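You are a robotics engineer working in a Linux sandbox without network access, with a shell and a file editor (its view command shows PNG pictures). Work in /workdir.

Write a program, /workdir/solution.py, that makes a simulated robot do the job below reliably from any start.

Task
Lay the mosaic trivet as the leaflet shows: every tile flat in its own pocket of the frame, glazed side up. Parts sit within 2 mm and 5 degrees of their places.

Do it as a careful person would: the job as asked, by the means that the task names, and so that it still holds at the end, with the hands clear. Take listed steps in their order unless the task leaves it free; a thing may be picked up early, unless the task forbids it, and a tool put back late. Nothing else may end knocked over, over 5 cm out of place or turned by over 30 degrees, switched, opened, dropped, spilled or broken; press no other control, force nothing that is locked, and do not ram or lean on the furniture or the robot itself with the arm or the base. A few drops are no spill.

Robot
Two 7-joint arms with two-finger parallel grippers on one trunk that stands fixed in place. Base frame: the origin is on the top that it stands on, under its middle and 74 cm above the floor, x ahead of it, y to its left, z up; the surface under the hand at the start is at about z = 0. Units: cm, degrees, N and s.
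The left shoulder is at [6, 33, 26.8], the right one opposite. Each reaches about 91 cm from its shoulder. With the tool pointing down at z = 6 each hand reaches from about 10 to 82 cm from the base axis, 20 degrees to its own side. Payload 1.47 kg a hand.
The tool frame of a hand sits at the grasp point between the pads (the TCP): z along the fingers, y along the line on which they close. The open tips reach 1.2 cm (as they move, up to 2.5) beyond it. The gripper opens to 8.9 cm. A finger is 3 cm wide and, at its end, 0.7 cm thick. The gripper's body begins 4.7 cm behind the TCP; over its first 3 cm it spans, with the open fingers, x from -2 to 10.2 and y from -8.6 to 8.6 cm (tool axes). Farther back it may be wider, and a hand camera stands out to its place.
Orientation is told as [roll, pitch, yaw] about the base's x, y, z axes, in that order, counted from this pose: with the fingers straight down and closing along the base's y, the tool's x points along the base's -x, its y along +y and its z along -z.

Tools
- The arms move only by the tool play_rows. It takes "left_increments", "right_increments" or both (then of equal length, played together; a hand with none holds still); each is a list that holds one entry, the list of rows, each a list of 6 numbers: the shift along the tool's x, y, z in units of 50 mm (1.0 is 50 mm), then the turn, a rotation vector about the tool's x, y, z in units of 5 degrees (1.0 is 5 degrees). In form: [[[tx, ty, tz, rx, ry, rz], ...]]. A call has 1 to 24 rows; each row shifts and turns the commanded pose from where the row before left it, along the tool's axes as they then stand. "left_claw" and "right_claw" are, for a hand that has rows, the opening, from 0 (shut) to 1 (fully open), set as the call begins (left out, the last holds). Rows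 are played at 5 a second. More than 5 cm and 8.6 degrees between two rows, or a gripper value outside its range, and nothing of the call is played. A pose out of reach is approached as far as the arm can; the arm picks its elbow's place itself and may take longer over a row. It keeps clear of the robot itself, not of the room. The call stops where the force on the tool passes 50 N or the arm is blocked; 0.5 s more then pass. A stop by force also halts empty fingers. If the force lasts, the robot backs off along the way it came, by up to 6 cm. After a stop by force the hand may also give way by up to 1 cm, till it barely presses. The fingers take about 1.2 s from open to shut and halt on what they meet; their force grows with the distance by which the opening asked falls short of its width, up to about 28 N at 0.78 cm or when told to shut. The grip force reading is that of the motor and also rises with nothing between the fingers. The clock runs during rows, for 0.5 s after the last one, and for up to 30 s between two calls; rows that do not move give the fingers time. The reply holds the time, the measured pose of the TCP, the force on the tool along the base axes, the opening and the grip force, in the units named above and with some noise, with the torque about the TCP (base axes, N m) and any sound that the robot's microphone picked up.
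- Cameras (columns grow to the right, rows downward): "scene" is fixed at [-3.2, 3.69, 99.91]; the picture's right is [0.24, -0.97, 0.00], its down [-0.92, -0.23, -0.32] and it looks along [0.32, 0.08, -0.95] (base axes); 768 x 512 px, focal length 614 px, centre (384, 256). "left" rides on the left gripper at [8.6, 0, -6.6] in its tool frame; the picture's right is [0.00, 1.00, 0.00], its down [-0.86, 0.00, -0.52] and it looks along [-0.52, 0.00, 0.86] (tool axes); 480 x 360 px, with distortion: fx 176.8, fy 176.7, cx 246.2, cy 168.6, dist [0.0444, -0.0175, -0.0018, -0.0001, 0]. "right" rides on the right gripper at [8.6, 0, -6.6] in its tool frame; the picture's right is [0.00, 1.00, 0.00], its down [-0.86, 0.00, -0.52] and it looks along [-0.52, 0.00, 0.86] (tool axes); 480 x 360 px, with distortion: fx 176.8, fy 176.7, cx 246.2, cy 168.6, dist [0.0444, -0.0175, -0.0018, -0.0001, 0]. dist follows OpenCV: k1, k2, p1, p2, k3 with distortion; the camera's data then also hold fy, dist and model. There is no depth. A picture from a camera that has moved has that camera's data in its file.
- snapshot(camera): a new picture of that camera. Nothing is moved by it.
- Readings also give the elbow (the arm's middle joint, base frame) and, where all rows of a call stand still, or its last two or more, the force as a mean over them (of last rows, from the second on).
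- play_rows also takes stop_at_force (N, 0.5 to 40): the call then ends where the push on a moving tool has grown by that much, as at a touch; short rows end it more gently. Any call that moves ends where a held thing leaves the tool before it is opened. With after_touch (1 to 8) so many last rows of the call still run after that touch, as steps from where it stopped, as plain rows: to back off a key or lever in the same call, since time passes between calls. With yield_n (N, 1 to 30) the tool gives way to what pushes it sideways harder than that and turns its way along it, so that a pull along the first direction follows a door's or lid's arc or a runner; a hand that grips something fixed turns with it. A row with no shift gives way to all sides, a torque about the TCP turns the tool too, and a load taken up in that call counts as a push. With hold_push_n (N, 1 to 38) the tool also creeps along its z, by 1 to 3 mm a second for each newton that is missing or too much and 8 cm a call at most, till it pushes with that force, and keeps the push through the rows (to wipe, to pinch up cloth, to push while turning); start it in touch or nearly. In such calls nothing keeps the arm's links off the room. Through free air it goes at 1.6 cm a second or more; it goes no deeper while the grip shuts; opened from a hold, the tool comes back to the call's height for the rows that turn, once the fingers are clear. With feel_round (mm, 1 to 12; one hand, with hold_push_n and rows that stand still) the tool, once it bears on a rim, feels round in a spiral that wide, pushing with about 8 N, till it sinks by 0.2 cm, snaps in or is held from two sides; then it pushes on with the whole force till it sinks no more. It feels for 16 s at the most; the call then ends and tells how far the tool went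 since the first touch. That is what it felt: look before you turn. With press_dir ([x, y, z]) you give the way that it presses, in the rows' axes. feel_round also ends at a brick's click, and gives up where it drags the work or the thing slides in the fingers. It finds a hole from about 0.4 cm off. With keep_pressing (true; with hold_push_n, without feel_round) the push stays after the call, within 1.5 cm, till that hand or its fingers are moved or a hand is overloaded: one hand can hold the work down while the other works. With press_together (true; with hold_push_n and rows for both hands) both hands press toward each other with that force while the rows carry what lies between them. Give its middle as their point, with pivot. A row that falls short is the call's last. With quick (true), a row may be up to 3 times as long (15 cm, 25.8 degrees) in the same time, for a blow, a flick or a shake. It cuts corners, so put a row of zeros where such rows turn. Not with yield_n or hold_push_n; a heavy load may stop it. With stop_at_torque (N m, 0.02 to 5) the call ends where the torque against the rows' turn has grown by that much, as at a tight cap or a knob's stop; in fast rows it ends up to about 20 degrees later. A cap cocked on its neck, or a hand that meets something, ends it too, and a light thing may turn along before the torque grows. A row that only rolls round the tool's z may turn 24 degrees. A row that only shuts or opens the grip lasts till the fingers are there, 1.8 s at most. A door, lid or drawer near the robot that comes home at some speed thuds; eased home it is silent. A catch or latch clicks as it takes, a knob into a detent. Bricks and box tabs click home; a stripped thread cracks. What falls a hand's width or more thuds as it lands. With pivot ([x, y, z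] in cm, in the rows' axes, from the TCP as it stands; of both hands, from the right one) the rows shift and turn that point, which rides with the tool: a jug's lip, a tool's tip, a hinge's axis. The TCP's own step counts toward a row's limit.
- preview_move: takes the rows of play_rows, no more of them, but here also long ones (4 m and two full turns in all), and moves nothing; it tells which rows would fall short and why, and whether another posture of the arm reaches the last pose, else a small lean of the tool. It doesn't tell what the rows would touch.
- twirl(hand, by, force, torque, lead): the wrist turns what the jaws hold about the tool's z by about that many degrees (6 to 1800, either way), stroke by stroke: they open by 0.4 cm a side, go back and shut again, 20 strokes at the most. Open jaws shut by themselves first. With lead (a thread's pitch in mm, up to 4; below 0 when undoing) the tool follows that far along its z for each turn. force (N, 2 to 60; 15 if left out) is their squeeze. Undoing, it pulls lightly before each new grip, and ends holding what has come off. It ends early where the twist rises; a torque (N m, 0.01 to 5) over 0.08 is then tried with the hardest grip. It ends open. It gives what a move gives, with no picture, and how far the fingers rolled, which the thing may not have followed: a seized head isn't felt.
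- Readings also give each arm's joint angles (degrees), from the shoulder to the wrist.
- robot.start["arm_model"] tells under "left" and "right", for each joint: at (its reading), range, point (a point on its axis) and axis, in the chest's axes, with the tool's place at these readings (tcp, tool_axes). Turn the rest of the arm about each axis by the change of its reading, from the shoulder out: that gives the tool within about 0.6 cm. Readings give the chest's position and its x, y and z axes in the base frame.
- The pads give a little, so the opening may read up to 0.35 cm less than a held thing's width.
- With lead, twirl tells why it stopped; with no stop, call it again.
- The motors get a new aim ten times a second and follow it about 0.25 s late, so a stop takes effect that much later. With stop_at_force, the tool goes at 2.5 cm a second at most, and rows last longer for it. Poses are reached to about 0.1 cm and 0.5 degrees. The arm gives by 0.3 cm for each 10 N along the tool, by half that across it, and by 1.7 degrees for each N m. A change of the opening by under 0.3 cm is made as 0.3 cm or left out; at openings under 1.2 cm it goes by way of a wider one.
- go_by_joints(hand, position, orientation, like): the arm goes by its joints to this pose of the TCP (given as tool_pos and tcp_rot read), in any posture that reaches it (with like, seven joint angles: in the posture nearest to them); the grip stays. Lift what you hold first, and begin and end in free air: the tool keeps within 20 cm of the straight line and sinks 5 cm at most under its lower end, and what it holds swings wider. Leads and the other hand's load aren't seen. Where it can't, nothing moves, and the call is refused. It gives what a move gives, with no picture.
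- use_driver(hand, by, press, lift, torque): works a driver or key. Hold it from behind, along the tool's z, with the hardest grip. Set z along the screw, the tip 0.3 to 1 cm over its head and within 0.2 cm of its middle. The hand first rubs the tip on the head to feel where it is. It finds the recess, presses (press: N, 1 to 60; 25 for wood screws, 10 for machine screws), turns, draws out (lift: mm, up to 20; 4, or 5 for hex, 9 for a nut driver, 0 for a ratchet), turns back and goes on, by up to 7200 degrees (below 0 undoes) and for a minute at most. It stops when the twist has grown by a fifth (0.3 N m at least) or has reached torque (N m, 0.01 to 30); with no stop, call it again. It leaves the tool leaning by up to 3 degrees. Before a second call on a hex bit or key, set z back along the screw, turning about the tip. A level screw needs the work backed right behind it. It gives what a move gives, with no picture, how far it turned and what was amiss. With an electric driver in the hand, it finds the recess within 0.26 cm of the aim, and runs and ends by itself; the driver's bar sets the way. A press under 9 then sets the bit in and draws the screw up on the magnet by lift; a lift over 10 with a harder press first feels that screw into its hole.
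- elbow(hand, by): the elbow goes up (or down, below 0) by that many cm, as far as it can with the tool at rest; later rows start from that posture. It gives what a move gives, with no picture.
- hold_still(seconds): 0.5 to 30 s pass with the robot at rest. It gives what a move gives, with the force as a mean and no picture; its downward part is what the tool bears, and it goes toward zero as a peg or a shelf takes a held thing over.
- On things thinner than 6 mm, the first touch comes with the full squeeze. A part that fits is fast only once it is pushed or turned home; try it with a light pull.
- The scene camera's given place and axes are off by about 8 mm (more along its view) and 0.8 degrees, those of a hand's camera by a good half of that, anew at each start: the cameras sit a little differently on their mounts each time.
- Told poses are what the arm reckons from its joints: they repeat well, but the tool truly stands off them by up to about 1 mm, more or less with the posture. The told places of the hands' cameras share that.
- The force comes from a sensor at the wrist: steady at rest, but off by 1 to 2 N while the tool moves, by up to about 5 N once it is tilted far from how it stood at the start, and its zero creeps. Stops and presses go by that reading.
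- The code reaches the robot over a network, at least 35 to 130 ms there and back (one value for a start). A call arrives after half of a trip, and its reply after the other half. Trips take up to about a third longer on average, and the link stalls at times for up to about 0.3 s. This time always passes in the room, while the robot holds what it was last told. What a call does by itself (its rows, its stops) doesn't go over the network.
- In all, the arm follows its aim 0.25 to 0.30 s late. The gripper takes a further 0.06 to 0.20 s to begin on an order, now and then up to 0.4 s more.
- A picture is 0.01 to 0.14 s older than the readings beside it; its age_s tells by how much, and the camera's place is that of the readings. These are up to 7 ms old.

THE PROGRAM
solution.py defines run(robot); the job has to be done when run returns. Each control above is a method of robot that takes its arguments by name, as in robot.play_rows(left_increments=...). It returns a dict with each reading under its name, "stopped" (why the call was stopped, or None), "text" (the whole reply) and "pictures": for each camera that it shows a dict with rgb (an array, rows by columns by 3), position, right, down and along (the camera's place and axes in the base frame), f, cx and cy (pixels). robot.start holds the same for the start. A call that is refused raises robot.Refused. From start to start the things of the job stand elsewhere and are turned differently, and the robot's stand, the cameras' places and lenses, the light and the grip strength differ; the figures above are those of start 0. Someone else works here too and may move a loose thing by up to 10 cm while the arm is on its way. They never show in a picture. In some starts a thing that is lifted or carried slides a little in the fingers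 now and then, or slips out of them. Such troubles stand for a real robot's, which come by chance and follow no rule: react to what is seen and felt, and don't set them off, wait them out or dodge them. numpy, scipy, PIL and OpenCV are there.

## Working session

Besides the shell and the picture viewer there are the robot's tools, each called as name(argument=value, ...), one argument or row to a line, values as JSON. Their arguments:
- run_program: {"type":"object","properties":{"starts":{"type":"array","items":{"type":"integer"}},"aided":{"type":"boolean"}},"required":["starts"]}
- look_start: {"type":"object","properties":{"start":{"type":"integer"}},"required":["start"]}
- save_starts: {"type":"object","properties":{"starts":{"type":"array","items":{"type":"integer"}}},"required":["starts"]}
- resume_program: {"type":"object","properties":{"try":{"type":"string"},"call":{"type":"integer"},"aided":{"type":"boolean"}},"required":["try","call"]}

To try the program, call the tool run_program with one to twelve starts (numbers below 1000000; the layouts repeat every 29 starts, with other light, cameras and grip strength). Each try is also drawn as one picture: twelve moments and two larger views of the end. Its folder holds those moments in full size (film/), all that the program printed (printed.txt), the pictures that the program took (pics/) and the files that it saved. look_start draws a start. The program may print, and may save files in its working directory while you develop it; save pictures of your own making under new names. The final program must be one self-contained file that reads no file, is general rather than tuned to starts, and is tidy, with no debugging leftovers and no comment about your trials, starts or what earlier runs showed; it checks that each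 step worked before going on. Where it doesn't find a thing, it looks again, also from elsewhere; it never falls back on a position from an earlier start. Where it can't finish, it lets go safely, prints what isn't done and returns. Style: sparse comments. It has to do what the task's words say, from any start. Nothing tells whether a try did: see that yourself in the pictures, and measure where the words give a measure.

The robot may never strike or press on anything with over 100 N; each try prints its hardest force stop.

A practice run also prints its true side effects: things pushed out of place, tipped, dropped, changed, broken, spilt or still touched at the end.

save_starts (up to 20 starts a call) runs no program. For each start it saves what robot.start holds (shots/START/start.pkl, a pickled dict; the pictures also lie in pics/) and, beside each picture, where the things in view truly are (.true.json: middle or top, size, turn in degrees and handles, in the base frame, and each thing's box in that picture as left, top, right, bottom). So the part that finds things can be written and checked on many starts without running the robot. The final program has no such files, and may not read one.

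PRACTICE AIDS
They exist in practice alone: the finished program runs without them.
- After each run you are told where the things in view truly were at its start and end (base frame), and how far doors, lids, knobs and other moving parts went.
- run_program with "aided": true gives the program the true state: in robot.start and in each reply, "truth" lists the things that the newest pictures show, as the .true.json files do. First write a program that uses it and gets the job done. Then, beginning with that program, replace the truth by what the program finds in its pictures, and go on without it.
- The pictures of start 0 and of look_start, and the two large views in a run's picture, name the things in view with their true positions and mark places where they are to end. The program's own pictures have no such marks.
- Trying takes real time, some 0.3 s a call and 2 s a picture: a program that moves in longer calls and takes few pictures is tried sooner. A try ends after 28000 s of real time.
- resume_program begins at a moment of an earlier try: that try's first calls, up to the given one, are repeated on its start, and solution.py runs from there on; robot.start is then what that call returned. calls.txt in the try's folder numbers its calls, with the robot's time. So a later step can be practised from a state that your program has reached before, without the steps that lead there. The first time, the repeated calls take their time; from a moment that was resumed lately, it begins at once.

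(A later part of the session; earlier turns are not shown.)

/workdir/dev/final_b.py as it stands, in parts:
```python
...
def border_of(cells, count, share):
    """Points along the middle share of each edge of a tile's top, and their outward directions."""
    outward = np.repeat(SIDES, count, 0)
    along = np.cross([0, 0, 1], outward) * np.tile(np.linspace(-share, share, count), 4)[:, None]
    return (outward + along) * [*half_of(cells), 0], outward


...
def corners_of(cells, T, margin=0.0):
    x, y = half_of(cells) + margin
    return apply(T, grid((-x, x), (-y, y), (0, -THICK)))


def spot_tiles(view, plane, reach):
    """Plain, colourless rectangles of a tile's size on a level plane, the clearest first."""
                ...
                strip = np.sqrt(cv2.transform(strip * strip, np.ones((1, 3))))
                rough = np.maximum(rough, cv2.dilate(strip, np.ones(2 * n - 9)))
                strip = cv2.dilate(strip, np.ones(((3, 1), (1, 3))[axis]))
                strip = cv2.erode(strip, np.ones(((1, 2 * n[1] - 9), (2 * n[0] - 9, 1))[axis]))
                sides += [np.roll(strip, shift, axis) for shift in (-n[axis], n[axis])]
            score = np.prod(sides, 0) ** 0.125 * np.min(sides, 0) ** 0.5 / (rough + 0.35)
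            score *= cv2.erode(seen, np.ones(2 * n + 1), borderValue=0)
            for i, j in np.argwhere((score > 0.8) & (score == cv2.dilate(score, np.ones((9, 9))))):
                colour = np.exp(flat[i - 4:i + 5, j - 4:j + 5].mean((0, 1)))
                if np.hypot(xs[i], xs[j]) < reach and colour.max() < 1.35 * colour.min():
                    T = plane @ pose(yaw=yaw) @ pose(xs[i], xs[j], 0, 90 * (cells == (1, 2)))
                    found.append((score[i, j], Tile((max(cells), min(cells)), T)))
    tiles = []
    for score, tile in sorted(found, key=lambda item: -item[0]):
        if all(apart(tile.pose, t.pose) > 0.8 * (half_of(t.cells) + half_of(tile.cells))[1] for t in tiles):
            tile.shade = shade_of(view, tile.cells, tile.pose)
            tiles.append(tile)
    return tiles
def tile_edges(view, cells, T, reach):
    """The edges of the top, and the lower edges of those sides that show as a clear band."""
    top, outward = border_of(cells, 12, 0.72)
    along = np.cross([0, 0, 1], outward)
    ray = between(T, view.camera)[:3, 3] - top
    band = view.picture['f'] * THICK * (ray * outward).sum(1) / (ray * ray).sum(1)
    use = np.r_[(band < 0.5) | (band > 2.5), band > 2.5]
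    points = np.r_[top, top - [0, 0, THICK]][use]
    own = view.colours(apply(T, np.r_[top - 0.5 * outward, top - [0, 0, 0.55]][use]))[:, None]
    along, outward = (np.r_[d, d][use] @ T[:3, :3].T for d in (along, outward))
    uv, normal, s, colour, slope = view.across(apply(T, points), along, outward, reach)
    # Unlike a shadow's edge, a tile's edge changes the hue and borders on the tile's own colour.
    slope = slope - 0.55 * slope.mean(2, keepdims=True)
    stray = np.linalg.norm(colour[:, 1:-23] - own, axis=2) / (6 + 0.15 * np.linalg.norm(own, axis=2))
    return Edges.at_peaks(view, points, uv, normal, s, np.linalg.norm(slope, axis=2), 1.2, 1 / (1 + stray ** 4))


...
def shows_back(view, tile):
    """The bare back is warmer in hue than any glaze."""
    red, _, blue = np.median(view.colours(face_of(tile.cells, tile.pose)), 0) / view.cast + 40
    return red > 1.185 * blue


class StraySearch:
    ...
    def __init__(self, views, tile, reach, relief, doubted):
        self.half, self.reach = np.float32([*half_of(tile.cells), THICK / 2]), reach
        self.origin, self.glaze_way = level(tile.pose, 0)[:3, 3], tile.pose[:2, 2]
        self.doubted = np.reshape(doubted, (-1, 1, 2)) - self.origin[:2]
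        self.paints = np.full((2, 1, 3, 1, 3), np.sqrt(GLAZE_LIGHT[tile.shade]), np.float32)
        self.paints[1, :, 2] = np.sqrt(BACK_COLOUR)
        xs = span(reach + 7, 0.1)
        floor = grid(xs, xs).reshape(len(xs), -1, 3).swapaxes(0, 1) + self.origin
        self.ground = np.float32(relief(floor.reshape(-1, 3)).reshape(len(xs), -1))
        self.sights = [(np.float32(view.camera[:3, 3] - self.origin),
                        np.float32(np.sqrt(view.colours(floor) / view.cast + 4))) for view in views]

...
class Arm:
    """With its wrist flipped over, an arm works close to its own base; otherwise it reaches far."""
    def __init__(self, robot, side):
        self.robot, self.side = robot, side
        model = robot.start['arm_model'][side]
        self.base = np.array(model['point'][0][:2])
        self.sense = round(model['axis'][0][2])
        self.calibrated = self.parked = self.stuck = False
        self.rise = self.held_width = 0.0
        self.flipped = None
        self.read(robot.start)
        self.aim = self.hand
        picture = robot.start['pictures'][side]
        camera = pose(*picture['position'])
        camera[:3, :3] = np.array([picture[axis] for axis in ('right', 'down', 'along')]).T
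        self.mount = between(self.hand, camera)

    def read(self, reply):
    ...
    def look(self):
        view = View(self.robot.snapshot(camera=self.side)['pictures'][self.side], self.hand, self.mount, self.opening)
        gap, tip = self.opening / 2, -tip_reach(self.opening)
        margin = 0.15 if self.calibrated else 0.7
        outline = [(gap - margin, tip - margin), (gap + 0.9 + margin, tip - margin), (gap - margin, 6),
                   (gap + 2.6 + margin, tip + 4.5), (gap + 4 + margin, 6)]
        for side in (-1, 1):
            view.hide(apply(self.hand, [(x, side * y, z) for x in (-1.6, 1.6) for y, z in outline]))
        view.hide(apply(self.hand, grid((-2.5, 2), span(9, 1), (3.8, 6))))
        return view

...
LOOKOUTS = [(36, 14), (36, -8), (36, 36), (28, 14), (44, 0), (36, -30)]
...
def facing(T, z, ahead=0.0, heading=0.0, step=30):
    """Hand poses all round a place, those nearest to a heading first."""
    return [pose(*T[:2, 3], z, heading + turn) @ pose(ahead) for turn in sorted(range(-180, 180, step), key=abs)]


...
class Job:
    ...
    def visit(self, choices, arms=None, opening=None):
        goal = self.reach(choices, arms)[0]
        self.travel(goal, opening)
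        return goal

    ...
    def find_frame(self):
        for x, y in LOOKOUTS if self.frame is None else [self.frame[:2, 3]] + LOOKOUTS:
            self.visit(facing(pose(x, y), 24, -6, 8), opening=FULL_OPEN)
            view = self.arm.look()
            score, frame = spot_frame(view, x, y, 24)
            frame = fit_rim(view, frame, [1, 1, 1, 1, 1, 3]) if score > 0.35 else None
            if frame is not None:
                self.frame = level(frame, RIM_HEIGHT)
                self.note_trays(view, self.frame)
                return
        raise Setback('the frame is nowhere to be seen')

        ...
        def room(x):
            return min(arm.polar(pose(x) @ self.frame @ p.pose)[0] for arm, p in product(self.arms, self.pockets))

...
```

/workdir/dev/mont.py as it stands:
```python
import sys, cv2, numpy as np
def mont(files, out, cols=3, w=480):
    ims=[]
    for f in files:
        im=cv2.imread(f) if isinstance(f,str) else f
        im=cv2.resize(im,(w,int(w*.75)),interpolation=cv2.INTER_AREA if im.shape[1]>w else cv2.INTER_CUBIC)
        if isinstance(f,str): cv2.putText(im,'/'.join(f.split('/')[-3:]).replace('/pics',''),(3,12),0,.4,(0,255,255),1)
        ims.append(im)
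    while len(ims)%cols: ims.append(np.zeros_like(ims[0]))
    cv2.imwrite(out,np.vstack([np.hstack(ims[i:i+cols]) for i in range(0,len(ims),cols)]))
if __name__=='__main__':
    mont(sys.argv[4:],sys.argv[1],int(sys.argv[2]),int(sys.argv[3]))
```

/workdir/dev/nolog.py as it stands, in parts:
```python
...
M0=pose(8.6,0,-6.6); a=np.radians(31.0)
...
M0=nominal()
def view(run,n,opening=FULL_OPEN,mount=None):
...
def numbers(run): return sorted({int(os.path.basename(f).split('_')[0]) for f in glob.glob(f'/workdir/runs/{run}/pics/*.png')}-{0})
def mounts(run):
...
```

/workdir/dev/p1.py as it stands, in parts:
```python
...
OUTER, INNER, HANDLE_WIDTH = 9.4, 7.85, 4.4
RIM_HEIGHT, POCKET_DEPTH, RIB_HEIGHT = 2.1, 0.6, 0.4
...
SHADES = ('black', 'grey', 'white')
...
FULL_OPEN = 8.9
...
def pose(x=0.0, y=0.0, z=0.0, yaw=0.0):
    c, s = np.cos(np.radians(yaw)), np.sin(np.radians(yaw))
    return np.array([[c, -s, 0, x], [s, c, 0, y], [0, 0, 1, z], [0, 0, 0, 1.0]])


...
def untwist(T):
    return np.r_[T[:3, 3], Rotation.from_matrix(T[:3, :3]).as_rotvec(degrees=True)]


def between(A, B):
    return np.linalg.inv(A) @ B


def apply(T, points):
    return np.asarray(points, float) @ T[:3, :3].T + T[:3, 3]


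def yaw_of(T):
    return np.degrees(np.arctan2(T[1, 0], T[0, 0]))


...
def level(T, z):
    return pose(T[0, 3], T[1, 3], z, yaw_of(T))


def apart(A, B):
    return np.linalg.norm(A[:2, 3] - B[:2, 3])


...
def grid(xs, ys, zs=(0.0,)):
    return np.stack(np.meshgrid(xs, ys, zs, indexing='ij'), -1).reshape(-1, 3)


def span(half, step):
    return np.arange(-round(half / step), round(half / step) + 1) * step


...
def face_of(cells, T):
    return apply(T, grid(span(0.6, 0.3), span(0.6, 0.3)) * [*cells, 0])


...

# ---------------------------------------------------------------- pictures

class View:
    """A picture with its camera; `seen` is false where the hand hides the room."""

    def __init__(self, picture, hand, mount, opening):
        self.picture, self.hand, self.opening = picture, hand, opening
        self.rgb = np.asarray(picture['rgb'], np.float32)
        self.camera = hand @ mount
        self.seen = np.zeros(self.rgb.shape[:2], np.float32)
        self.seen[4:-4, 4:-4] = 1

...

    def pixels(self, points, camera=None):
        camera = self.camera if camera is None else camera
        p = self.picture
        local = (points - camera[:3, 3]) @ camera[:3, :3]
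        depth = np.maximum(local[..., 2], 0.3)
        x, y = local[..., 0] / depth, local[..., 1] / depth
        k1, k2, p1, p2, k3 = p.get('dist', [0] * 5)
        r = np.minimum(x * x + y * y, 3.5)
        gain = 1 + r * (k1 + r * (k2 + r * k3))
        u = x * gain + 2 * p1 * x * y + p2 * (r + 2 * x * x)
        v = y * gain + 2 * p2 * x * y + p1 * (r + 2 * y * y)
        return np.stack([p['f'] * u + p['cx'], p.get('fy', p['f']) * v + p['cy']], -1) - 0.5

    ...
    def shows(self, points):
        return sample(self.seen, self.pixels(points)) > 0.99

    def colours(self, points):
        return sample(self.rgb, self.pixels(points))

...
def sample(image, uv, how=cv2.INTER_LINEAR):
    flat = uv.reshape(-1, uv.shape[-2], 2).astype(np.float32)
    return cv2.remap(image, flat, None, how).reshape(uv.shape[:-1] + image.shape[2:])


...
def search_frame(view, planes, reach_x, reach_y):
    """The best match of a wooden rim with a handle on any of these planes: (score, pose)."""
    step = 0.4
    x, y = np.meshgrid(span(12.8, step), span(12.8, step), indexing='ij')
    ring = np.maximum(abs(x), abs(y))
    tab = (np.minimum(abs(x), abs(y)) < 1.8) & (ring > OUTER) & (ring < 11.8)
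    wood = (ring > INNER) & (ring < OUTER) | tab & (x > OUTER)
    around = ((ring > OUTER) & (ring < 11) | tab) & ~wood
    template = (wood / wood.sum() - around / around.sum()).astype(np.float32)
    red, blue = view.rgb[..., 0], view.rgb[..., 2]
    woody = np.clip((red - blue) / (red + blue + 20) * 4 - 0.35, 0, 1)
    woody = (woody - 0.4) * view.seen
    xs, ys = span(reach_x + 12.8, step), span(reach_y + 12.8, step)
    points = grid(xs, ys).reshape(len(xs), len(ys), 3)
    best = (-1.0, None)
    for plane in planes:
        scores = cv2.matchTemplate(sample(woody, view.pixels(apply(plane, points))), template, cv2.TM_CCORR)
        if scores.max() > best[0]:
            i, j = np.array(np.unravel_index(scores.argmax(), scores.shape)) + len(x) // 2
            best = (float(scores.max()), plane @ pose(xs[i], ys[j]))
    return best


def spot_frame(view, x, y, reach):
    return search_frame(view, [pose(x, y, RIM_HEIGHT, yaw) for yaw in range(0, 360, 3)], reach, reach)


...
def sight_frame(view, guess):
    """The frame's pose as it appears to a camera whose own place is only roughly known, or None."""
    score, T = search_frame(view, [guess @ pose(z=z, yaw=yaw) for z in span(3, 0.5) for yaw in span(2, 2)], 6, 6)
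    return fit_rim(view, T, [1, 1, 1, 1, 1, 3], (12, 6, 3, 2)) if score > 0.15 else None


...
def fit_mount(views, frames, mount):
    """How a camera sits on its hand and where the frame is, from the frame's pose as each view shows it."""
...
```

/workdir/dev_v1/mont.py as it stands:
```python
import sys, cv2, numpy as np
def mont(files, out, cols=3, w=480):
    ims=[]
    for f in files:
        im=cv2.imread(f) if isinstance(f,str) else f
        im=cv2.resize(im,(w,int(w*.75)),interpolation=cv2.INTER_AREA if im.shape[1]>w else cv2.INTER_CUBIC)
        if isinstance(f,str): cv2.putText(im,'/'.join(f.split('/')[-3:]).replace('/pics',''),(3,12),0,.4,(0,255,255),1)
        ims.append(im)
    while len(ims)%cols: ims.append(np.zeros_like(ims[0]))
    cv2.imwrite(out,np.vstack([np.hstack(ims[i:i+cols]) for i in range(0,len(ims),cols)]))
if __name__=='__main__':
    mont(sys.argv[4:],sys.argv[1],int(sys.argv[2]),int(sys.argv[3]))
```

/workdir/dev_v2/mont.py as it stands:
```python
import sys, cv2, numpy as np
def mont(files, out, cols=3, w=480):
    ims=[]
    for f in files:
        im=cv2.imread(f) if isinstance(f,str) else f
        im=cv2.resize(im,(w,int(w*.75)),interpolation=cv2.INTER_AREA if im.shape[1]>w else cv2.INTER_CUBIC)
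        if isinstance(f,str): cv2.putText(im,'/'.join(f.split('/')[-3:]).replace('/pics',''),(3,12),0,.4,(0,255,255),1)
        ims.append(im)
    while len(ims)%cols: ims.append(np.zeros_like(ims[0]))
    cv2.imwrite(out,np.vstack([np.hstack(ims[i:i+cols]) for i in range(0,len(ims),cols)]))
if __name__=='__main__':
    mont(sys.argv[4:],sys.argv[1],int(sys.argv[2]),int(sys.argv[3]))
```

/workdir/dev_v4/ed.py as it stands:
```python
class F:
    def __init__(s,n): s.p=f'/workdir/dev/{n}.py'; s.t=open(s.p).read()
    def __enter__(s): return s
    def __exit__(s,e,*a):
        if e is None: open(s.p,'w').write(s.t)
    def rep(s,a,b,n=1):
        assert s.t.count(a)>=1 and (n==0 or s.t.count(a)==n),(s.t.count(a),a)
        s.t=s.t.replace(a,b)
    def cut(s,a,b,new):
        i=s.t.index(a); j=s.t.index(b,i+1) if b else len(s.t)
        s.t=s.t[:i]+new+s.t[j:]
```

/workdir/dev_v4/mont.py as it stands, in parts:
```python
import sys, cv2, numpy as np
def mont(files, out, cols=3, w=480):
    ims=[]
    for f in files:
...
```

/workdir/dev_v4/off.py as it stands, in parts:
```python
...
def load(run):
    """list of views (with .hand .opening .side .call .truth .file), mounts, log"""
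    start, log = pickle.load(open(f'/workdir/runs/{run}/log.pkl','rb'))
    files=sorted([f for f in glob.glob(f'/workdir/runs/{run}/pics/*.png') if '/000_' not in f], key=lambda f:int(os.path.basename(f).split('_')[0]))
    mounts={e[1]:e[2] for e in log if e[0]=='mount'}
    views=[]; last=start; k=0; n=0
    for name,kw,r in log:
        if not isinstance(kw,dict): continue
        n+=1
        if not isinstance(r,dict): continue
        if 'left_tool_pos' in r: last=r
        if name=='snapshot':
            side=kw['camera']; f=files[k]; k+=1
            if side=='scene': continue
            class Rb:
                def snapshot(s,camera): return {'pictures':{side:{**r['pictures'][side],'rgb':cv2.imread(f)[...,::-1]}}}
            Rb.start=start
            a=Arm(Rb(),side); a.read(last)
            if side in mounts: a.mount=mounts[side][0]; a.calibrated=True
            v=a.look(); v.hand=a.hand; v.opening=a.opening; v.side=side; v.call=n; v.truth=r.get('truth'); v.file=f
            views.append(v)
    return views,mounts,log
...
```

```bash
cd /workdir/dev && cat > d3.py <<'EOF'
from nolog import *
run='033_start119'; m=mounts(run)
v=view(run,194,FULL_OPEN,m)
c=np.percentile(v.colours(face_of((1,1),pose(32.5,17.2,2.5))),70,axis=0); print(c,(c+12).max()/(c+12).min(), v.cast)
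v=view(run,188,1.3,m)
for dx in (0,.3,-.3): print([(t.cells,t.pose[:2,3],yaw_of(t.pose),t.score) for t in spot_tiles(v,pose(26.4+dx,46.9,1.45,dx*30),1.2)])
c=v.colours(face_of((1,1),pose(26.4,46.9,1.4))).mean(0); print(c,(c+12).max()/(c+12).min())
EOF
python d3.py; cat tones.py tones2.py | head -70
```

```text
[113.396  61.708  30.141] 2.9756486 [1.067 0.999 0.938]
[((1, 1), array([26.27, 47.16]), 0.0, 2.5710657)]
[((1, 1), array([26.447, 47.043]), 87.0, 2.665433)]
[((1, 1), array([26.357, 46.941]), 9.000000000000002, 2.5228775)]
[23.065 19.262 15.684] 1.2666357
import sys; sys.path.insert(0,'/workdir/dev')
from off import *
im=np.full((780,780,3),255,np.uint8)
D=[]
for run in sys.argv[1:]:
    try: views,mounts,log=load(run)
    except Exception as e: continue
    for v in views:
        z=v.hand[2,3]
        if abs(z-20)<.5 or abs(z-6.8)<.2 and v.opening<1.5:
            for t in spot_tiles(v,level(v.hand@pose(3 if z>10 else -6),1.4),17 if z>10 else 5):
                if t.score<1.5: continue
                border,outward=border_of(t.cells,5,1)
                g=v.colours(apply(t.pose,border+outward-[0,0,1]))
                l=np.median(v.colours(face_of(t.cells,t.pose)).mean(1)); gm=np.percentile(g.max(1),65)
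                c=np.median(g,0).argmax()
                D.append((gm,l,c,z))
                cv2.circle(im,(int(gm*3),780-int(l*3)),3,[(0,0,255),(0,160,0),(255,0,0)][c],-1 if z>10 else 1)
cv2.line(im,(0,780),(600,0),(0,0,0))
for k in range(0,780,150): cv2.line(im,(k,0),(k,780),(220,220,220)); cv2.line(im,(0,780-k),(780,780-k),(220,220,220))
cv2.imwrite('/workdir/v/a.png',im); pickle.dump(D,open('/tmp/tones.pkl','wb'))
import sys; sys.path.insert(0,'/workdir/dev')
from off import *
D=[]
def add(v,things,tag):
    for a in things:
        if 'tile' not in a['name'] or a.get('tilt',0)>1 or abs(a['centre'][2]-0.9)>0.1: continue
        cells={'small':(1,1),'oblong':(2,1),'large':(2,2)}[a['name'].split()[0]]
        T=pose(*a['centre'][:2],1.4,a['yaw'])
        if not v.shows(corners_of(cells,T,1)).all() or apart(T,v.hand@pose(3))>20: continue
        if tag[0]=='s':
            T,sh=fit_tile([v],cells,T,[1,1,.001,.001,.001,3],(4,2))
            if sh<0.5: continue
        border,outward=border_of(cells,5,1)
        g=v.colours(apply(T,border+outward-[0,0,1]))
        f=v.colours(face_of(cells,T))
        D.append((tag,a['name'].split()[1],np.median(f,0),np.percentile(g,65,axis=0),tone_of(v,cells,T)))
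for d in sorted(glob.glob('/workdir/runs/01[4578]_*')):
    run=os.path.basename(d)
    try: views,mounts,log=load(run)
    except Exception as e: continue
    for v in views:
        if abs(v.hand[2,3]-20)<.5 and v.truth: add(v,v.truth['things'] if isinstance(v.truth,dict) else v.truth,f'{run}:{v.side}:{v.call}')
for d in glob.glob('/workdir/shots/*/'):
    s=pickle.load(open(d+'start.pkl','rb'))
    for side in ('left','right'):
        class Rb:
            start=s
            def snapshot(self,camera): return s
        v=Arm(Rb(),side).look()
        t=json.load(open(glob.glob(d+f'**/*{side}*.true.json',recursive=True)[0])); t=t['things'] if isinstance(t,dict) else t
        add(v,t,'s'+d.split('/')[-2]+':'+side+':0')
pickle.dump(D,open('/tmp/tones.pkl','wb'))
ims=[]
for ch in (1,2):
    im=np.full((780,600,3),255,np.uint8)
    for k in range(0,780,150): cv2.line(im,(k,0),(k,780),(220,220,220)); cv2.line(im,(0,780-k),(780,780-k),(220,220,220))
    for tag,sh,f,g,t in D:
        if g.argmax()==ch: cv2.circle(im,(int(g.max()*3),780-int(f.mean()*3)),3,dict(black=(0,0,0),grey=(0,160,0),white=(0,0,255))[sh],1 if tag[0]=='s' else -1)
    cv2.line(im,(0,780-82),(600,780-742),(0,0,0)); ims.append(im)
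cv2.imwrite('/workdir/v/a.png',np.hstack(ims)); print(len(D))
```

```bash
cd /workdir/dev && cat > d4.py <<'EOF'
from nolog import *
run='033_start119'; m=mounts(run); print({k:untwist(between(M0,v)) for k,v in m.items()})
ims=[]
for n in (65,135,157,178,194,246,1):
    if n==1: n=[k for k in numbers(run) if abs(view(run,k).hand[2,3]-14)<.2][-1]
    v=view(run,n,FULL_OPEN,m); print(n,untwist(v.hand))
    xs=span(12,.06)[::-1]
    im=v.colours(apply(pose(28.6,18.5,2.1),grid(xs,xs).reshape(len(xs),-1,3)))[...,::-1].astype(np.uint8).copy()
    cv2.putText(im,str(n),(3,18),0,.6,(0,255,255),2); ims.append(im)
ims.append(ims[0]*0)
cv2.imwrite('/workdir/v/a.png',np.vstack([np.hstack(ims[:4]),np.hstack(ims[4:])]))
EOF
python d4.py
```

```text
{'left': array([ 0.525, -0.06 ,  0.369,  0.008, -0.378, -0.199]), 'right': array([ 0.094,  0.423,  1.421,  0.18 , -0.012,  0.281])}
65 [28.531 21.382 13.991  0.35   0.349 33.189]
135 [29.549 20.434  6.806 -0.176 -0.161  6.864]
157 [29.546 20.483  6.857 -0.156 -0.027  6.714]
178 [29.541 20.391  6.706  0.009 -0.477  6.952]
194 [30.323 21.331 13.996  0.012 -0.074 32.895]
246 [ 37.749  -1.597  12.028  -0.257  -0.168 -29.912]
863 [30.259 19.641 13.986  0.229 -0.224 33.056]
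```

View /workdir/v/a.png

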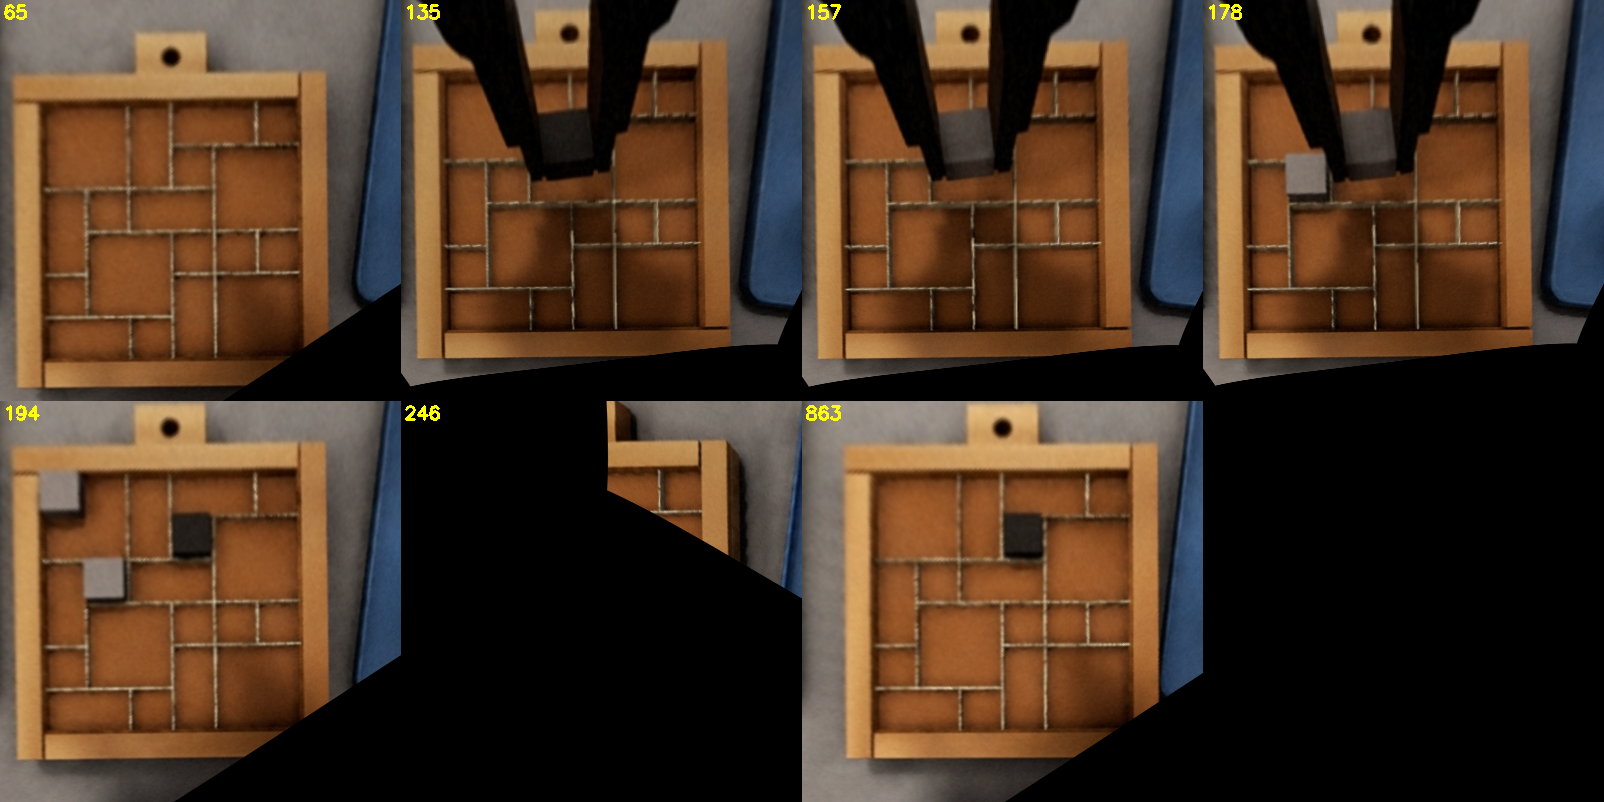

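```bash
cd /workdir/dev && cat > d5.py <<'EOF'
from nolog import *
v=view('033_start119',89,3.0); print('first right view:',untwist(spot_frame(v,28.6,18.5,14)[1]))
R=[]
for d in sorted(glob.glob('/workdir/shots/*/')):
    s=pickle.load(open(d+'start.pkl','rb'))
    for side in ('left','right'):
        class Rb:
            start=s
            def snapshot(self,camera): return s
        v=Arm(Rb(),side).look()
        t=json.load(open(glob.glob(d+f'**/*scene*.true.json',recursive=True)[0])); t=t['things'] if isinstance(t,dict) else t
        fr=[a for a in t if 'frame' in a['name']]
        pts=grid(np.arange(12,16,.5),np.arange(-40,45,.5)); pts=pts[v.shows(pts)]
        if len(pts)<50: continue
        c=np.median(v.colours(pts),0)
        g=v.rgb[...,1]; hp=abs(g-cv2.GaussianBlur(g,(0,0),1.2)); noise=np.median(hp[(g>60)&(g<200)])
        sharp=np.percentile(abs(cv2.Laplacian(cv2.GaussianBlur(g,(0,0),.6),-1)),99.5)/np.percentile(abs(cv2.Laplacian(cv2.GaussianBlur(g,(0,0),2),-1)),99.5)
        R.append((d.split('/')[-2]+side[0],c[0]/c[2],c[1]/np.sqrt(c[0]*c[2]),c.mean(),np.percentile(g,90),noise,sharp))
print(len(R))
for i,n in enumerate(['r/b','g','table','p90','noise','sharp'],1):
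    S=sorted(R,key=lambda r:r[i]); f=lambda r:'%s %.2f'%(r[0],r[i])
    print(n,[f(r) for r in S[:5]],'med %.2f'%S[len(S)//2][i],[f(r) for r in S[-5:]])
EOF
python d5.py
```

```text
first right view: [27.4 19.7  2.1  0.   0.  90. ]
1
r/b ['1030r 0.95'] med 0.95 ['1030r 0.95']
g ['1030r 0.99'] med 0.99 ['1030r 0.99']
table ['1030r 140.23'] med 140.23 ['1030r 140.23']
p90 ['1030r 140.00'] med 140.00 ['1030r 140.00']
noise ['1030r 1.74'] med 1.74 ['1030r 1.74']
sharp ['1030r 4.68'] med 4.68 ['1030r 4.68']
```

```bash
cd /workdir/dev && python - <<'EOF'
t=open('d5.py').read()
t=t.replace("pts=grid(np.arange(12,16,.5),np.arange(-40,45,.5)); pts=pts[v.shows(pts)]","pts=grid(np.arange(14,40,.5),np.arange(-50,50,.5)); pts=pts[v.shows(pts)]; c=v.colours(pts)+1; pts=pts[(c.max(1)<1.45*c.min(1))&(c.min(1)>45)]")
open('d5.py','w').write(t)
EOF
python d5.py
```

```text
first right view: [27.4 19.7  2.1  0.   0.  90. ]Traceback (most recent call last):
  File "/workdir/dev/d5.py", line 13, in <module>
    pts=grid(np.arange(14,40,.5),np.arange(-50,50,.5)); pts=pts[v.shows(pts)]; c=v.colours(pts)+1; pts=pts[(c.max(1)<1.45*c.min(1))&(c.min(1)>45)]
                                                                                 ~~~~~~~~~^^^^^
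  File "<string>", line 188, in colours
  File "<string>", line 204, in sample
ValueError: cannot reshape array of size 0 into shape (0,2)
```

```bash
cd /workdir/dev && python - <<'EOF'
t=open('d5.py').read()
t=t.replace("pts=pts[v.shows(pts)]; c=v.colours(pts)+1; pts=pts[(c","c=v.colours(pts)+1; pts=pts[v.shows(pts)&(c")
open('d5.py','w').write(t)
EOF
python d5.py
```

```text
first right view: [27.4 19.7  2.1  0.   0.  90. ]
261
r/b ['23r 0.81', '5r 0.82', '1098l 0.84', '1041r 0.85', '1059l 0.85'] med 0.98 ['1016l 1.14', '1012l 1.15', '1028r 1.17', '19l 1.18', '1028l 1.23']
g ['1005r 0.95', '1014r 0.95', '1099r 0.95', '1013r 0.95', '1099l 0.95'] med 0.98 ['1085l 1.02', '1094l 1.02', '1029l 1.02', '1098l 1.02', '1036l 1.03']
table ['1082l 76.39', '1094l 80.94', '30l 81.25', '1076l 90.39', '1093r 90.56'] med 121.25 ['1070r 168.16', '1029r 171.57', '1058r 173.37', '18r 183.59', '1058l 193.46']
p90 ['1082l 118.00', '30l 118.00', '1099r 125.00', '1080r 126.00', '1093l 126.00'] med 158.00 ['1058r 195.00', '1088l 201.00', '18r 201.00', '1040l 205.00', '1058l 253.00']
noise ['1045r 0.73', '13r 0.79', '1004r 0.82', '1035l 0.86', '1090l 0.87'] med 1.38 ['19r 2.38', '2r 2.39', '1088l 2.44', '1098r 2.44', '12r 2.56']
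sharp ['1001r 2.96', '1008r 3.14', '1079l 3.21', '1073l 3.24', '4r 3.24'] med 4.69 ['23l 6.88', '1039l 6.88', '1080l 6.99', '1059l 7.05', '1093l 7.21']
```

```bash
cd /workdir && python dev/mont.py v/a.png 4 400 shots/1058/pics/000_left.png shots/1058/pics/000_right.png shots/1082/pics/000_left.png shots/1094/pics/000_left.png shots/1028/pics/000_left.png shots/23/pics/000_right.png shots/1001/pics/000_right.png shots/1088/pics/000_left.png
```

```text
(no output)
```

View /workdir/v/a.png

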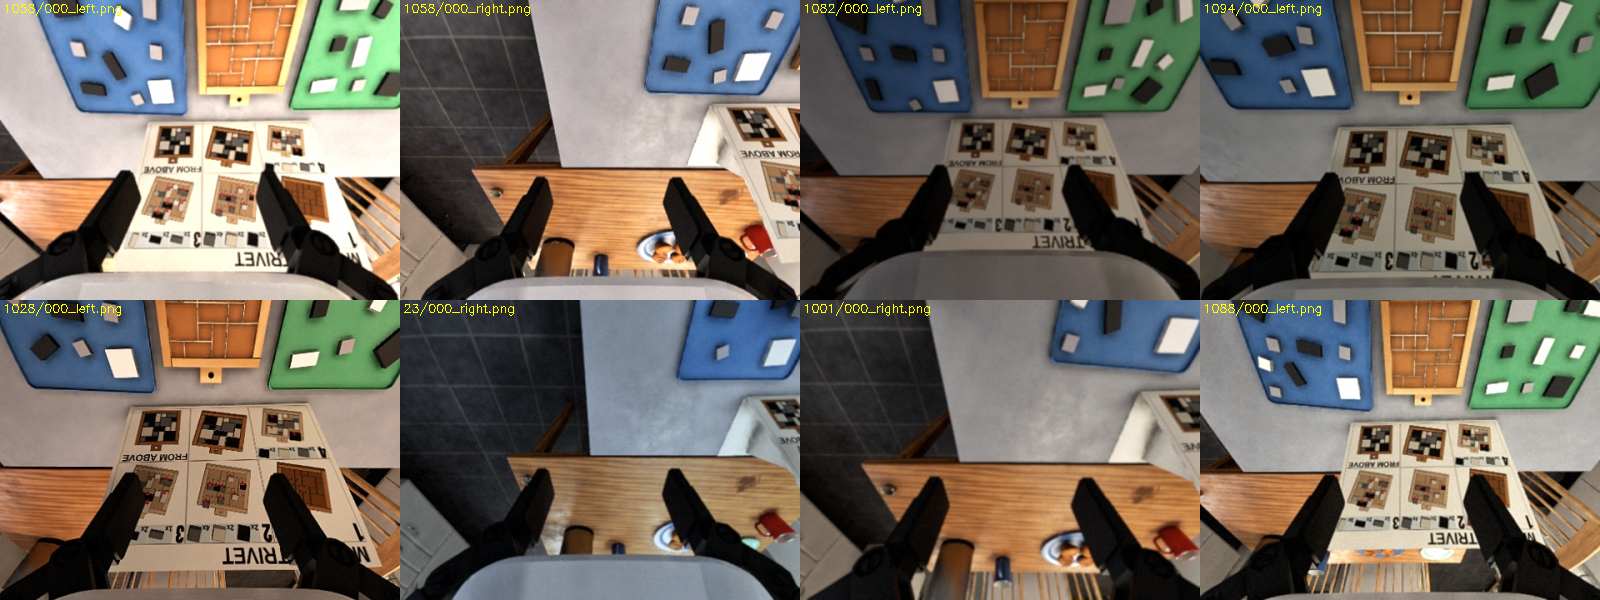

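```bash
cd /workdir/dev && grep -n "cast" p[1-4].py && python - <<'EOF'
from ed import F
with F('p1') as f:
    f.cut('''class View:
''','''    def pixels(self, points, camera=None):''','''def cast_of(rgb):
    """The hue that colourless things have in a picture."""
    tone = np.log(rgb[(rgb.min(2) > 50) & (rgb.max(2) < 235)])
    chroma, cast = tone - tone.mean(1, keepdims=True), np.zeros(3)
    for within in (0.25, 0.18, 0.12, 0.08):
        cast = np.median(np.vstack([cast, chroma[np.linalg.norm(chroma - cast, axis=1) < within]]), 0)
    return np.exp(cast)


def colourless(colour):
    return colour.max() + 12 < 1.45 * (colour.min() + 12)


class View:
    """A white-balanced picture with its camera; `seen` is false where the hand hides the room."""

    def __init__(self, rgb, lens, hand, mount, opening):
        self.rgb, self.lens, self.hand, self.opening = np.float32(rgb), lens, hand, opening
        self.camera = hand @ mount
        self.seen = np.zeros(rgb.shape[:2], np.float32)
        self.seen[4:-4, 4:-4] = 1

    @cached_property
    def woody(self):
        """Above zero where wood shows, below zero where something else does."""
        red, _, blue = cv2.split(self.rgb)
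        return (np.clip((red - blue) / (red + blue + 20) * 4 - 0.35, 0, 1) - 0.4) * self.seen

''')
    f.rep("        p = self.picture\n","        p = self.lens\n")
    f.rep('''    red, blue = view.rgb[..., 0], view.rgb[..., 2]
    woody = np.clip((red - blue) / (red + blue + 20) * 4 - 0.35, 0, 1)
    woody = (woody - 0.4) * view.seen
''','')
    f.rep("sample(woody, view.pixels","sample(view.woody, view.pixels")
    f.rep('''def spot_frame(view, x, y, reach):
    return search_frame(view, [pose(x, y, RIM_HEIGHT, yaw) for yaw in range(0, 360, 3)], reach, reach)
''','''def spot_frame(view, near, reach):
    """The frame's rough pose, which may be off by quarter turns, and its score."""
    return search_frame(view, [level(near, RIM_HEIGHT) @ pose(yaw=yaw) for yaw in span(45, 3)], reach, reach)


def toward_handle(views, T):
    """A closely fitted pose of the frame, turned by quarters to where the views show its handle."""
    tab = grid(OUTER + np.array([0.6, 0.9, 1.2]), (-1.5, -1, 1, 1.5))
    return max((T @ pose(yaw=turn) for turn in range(0, 360, 90)),
               key=lambda P: sum(sample(view.woody, view.pixels(apply(P, tab))).sum() for view in views))
''')
with F('p2') as f:
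    f.rep("view.picture['f']","view.lens['f']")
    f.rep('''.mean((0, 1)))
                if np.hypot(xs[i], xs[j]) < reach and colour.max() < 1.35 * colour.min():''','''.mean((0, 1))) - 12
                if np.hypot(xs[i], xs[j]) < reach and colourless(colour):''')
    f.rep(" / view.cast + 40"," + 40")
    f.rep("np.float32(np.sqrt(view.colours(floor) / view.cast + 4)))","np.sqrt(view.colours(floor) + 4))")
    f.rep('''[(np.float32(view.camera[:3, 3] - self.origin),
                        np.sqrt(view.colours(floor) + 4)) for view in views]''','''[(np.float32(v.camera[:3, 3] - self.origin), np.sqrt(v.colours(floor) + 4)) for v in views]''')
with F('p3') as f:
    f.rep("        self.flipped = None\n","        self.flipped, self.casts = None, []\n")
    f.rep('''        view = View(self.robot.snapshot(camera=self.side)['pictures'][self.side], self.hand, self.mount, self.opening)
''','''        picture = self.robot.snapshot(camera=self.side)['pictures'][self.side]
        rgb = np.float32(picture['rgb'])
        self.casts.append(cast_of(rgb))
        view = View(rgb / np.median(self.casts, 0), picture, self.hand, self.mount, self.opening)
''')
with F('p4') as f:
    f.cut('''        for x, y in LOOKOUTS if self.frame is None''','''                print('found frame\'''','''        places = [pose(x, y) for x, y in LOOKOUTS]
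        for place in places if self.frame is None else [self.frame] + places:
            self.visit(facing(place, 24, -6, 8), opening=FULL_OPEN)
            view = self.arm.look()
            score, frame = spot_frame(view, place, 24)
            frame = sight_frame(view, frame) if score > 0.3 else None
            if frame is not None:
                self.frame = level(toward_handle([view], frame), RIM_HEIGHT)
''')
    f.rep("spot_frame(views[0], *self.frame[:2, 3], 14)","spot_frame(views[0], self.frame, 14)")
    f.rep("        mount, frame = fit_mount(views, frames, arm.mount)\n","        mount, frame = fit_mount(views, frames, arm.mount)\n        frame = toward_handle(views, frame)\n")
    f.rep(''', 70, axis=0) + 12
            pocket.filled = pocket.filled and colour.max() < 1.35 * colour.min()''',''', 70, axis=0)
            pocket.filled = pocket.filled and colourless(colour)''')
EOF
sed -i 's/"""The frame.s rough pose, which may be off by quarter turns, and its score."""/"""The score and the rough pose of the frame, which may be off by quarter turns."""/' p1.py
cat > nolog.py <<'EOF'
from off import *
import off
off.print=lambda *a:None
def nominal():
    start,_=pickle.load(open('/workdir/runs/032_start119/log.pkl','rb'))
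    class R: pass
    R.start=start
    return Arm(R,'left').mount
M0=nominal()
def numbers(run): return sorted({int(os.path.basename(f).split('_')[0]) for f in glob.glob(f'/workdir/runs/{run}/pics/*.png')}-{0})
_casts={}
def casts(run,side):
    if (run,side) not in _casts:
        fs=sorted(glob.glob(f'/workdir/runs/{run}/pics/*_{side}.png'),key=lambda f:int(os.path.basename(f).split('_')[0]))[1:12]
        _casts[run,side]=[cast_of(np.float32(cv2.imread(f)[::2,::2,::-1])) for f in fs]
    return list(_casts[run,side])
def meta(run,n):
    f=glob.glob(f'/workdir/runs/{run}/pics/{n:03d}_*.png')[0]
    p=json.load(open(f[:-4]+'.json'))
    C=pose(*p['position']); C[:3,:3]=np.array([p[a] for a in ('right','down','along')]).T
    return f,p,C@np.linalg.inv(M0)
def view(run,n,opening=FULL_OPEN,mount=None,alone=False,edit=None):
    f,p,hand=meta(run,n); p['rgb']=cv2.imread(f)[...,::-1]
    if edit: p['rgb']=edit(p['rgb'])
    class A: pass
    a=A(); a.side=f.split('_')[-1][:-4]; a.hand=hand; a.mount=M0 if mount is None else mount[a.side]; a.opening=opening; a.calibrated=mount is not None
    a.casts=[] if alone else casts(run,a.side)
    class R:
        def snapshot(s,camera): return {'pictures':{a.side:p}}
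    a.robot=R(); v=Arm.look(a); v.side=a.side; v.n=n
    return v
def calib(run):
    """side -> (mount, frame, picture numbers)"""
    c=f'/workdir/runs/{run}/calib.pkl'
    if os.path.exists(c): return pickle.load(open(c,'rb'))
    out={}; ns=numbers(run)[:50]; z=[meta(run,n)[2][2,3] for n in ns]
    for i,n in enumerate(ns):
        if abs(z[i]-15)<.3:
            g=[view(run,n,3.0)]; v=g[0]
            for k in range(i+1,len(ns)):
                if abs(z[k]-8)>.3: break
                g.append(view(run,ns[k],3.0))
            guess=spot_frame(v,pose(*v.hand[:2,3]),14)[1]
            fr=[sight_frame(w,guess) for w in g]
            try: out[v.side]=(*fit_mount([w for w,T in zip(g,fr) if T is not None],[T for T in fr if T is not None],M0),[w.n for w in g])
            except Setback: pass
    pickle.dump(out,open(c,'wb'))
    return out
def mounts(run): return {k:v[0] for k,v in calib(run).items()}
def shot(d,side):
    s=pickle.load(open(d+'start.pkl','rb'))
    class Rb:
        start=s
        def snapshot(self,camera): return s
    t=json.load(open(glob.glob(d+f'**/*{side}*.true.json',recursive=True)[0]))
    return Arm(Rb(),side).look(), t['things'] if isinstance(t,dict) else t
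EOF
cat > tones3.py <<'EOF'
from nolog import *
D=[]
for d in sorted(glob.glob('/workdir/shots/*/')):
    for side in ('left','right'):
        v,things=shot(d,side)
        for a in things:
            if 'tile' not in a['name']: continue
            cells={'small':(1,1),'oblong':(2,1),'large':(2,2)}[a['name'].split()[0]]
            T=pose(*a['centre'][:2],1.4,a['yaw'])
            if not v.shows(corners_of(cells,T,1.5)).all() or apart(T,v.hand@pose(-3))>24: continue
            ts=[t for t in spot_tiles(v,T,1.6) if t.cells==cells]
            if not ts: D.append((d.split('/')[-2]+side[0],a['name'].split()[1],None)); continue
            t=ts[0]; border,outward=border_of(cells,5,1)
            g=v.colours(apply(t.pose,border+outward-[0,0,1])); f=np.median(v.colours(face_of(cells,t.pose)),0)
            D.append((d.split('/')[-2]+side[0],a['name'].split()[1],t.tone,f,np.percentile(g,65,axis=0),t.score))
pickle.dump(D,open('/tmp/tones.pkl','wb'))
print(len(D),'missed',[d[:2] for d in D if d[2] is None])
for sh in SHADES:
    S=sorted([d for d in D if d[1]==sh and d[2]],key=lambda d:d[2]); f=lambda d:'%s %.2f (%d/%d)'%(d[0],d[2],d[3].mean(),d[4].max())
    print(sh,len(S),[f(d) for d in S[:5]],f(S[len(S)//2]),[f(d) for d in S[-5:]])
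    print('   ratio',sorted(round(float((d[3].max()+12)/(d[3].min()+12)),2) for d in S)[-5:],'back',sorted(round(float((d[3][0]+40)/(d[3][2]+40)),2) for d in S)[-5:])
print('tray',sorted(round(float((d[4].max()+12)/(d[4].min()+12)),2) for d in D if d[2])[:12])
EOF
OMP_NUM_THREADS=1 python tones3.py
```

```text
p1.py:159:    def cast(self):
p1.py:162:        chroma, cast = tone - tone.mean(1, keepdims=True), np.zeros(3)
p1.py:164:            cast = np.median(np.vstack([cast, chroma[np.linalg.norm(chroma - cast, axis=1) < within]]), 0)
p1.py:165:        return np.exp(cast)
p2.py:111:    red, _, blue = np.median(view.colours(face_of(tile.cells, tile.pose)), 0) / view.cast + 40
p2.py:128:                        np.float32(np.sqrt(view.colours(floor) / view.cast + 4))) for view in views]
1038 missed []
black 365 ['1082l 0.11 (15/78)', '30l 0.12 (18/94)', '1038r 0.13 (17/74)', '1080r 0.14 (22/103)', '1099l 0.14 (25/120)'] 1023r 0.19 (35/134) ['14r 0.25 (49/155)', '1058r 0.25 (52/166)', '1058l 0.26 (57/198)', '1029r 0.26 (56/178)', '18r 0.27 (56/176)']
   ratio [1.15, 1.15, 1.16, 1.16, 1.17] back [1.09, 1.09, 1.09, 1.1, 1.1]
grey 393 ['1057r 0.56 (80/80)', '1038r 0.59 (64/45)', '1057r 0.60 (90/88)', '21r 0.60 (87/82)', '1000r 0.60 (100/108)'] 5l 0.80 (154/144) ['1054r 0.90 (189/172)', '1069r 0.91 (195/180)', '1040l 0.91 (184/159)', '1058l 0.97 (219/200)', '1058l 1.01 (226/197)']
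   ratio [1.07, 1.07, 1.07, 1.07, 1.1] back [1.06, 1.06, 1.06, 1.06, 1.06]
white 280 ['1038r 1.07 (171/100)', '1082l 1.09 (163/88)', '30l 1.10 (174/97)', '13r 1.11 (194/120)', '1099r 1.12 (190/114)'] 1097l 1.23 (225/131) ['10l 1.34 (245/132)', '1048l 1.34 (248/135)', '3l 1.35 (237/122)', '1068l 1.37 (252/133)', '4l 1.37 (251/132)']
   ratio [1.12, 1.13, 1.13, 1.14, 1.14] back [1.11, 1.12, 1.12, 1.12, 1.13]
tray [1.55, 1.56, 1.57, 1.57, 1.59, 1.59, 1.6, 1.6, 1.61, 1.61, 1.62, 1.62]
```

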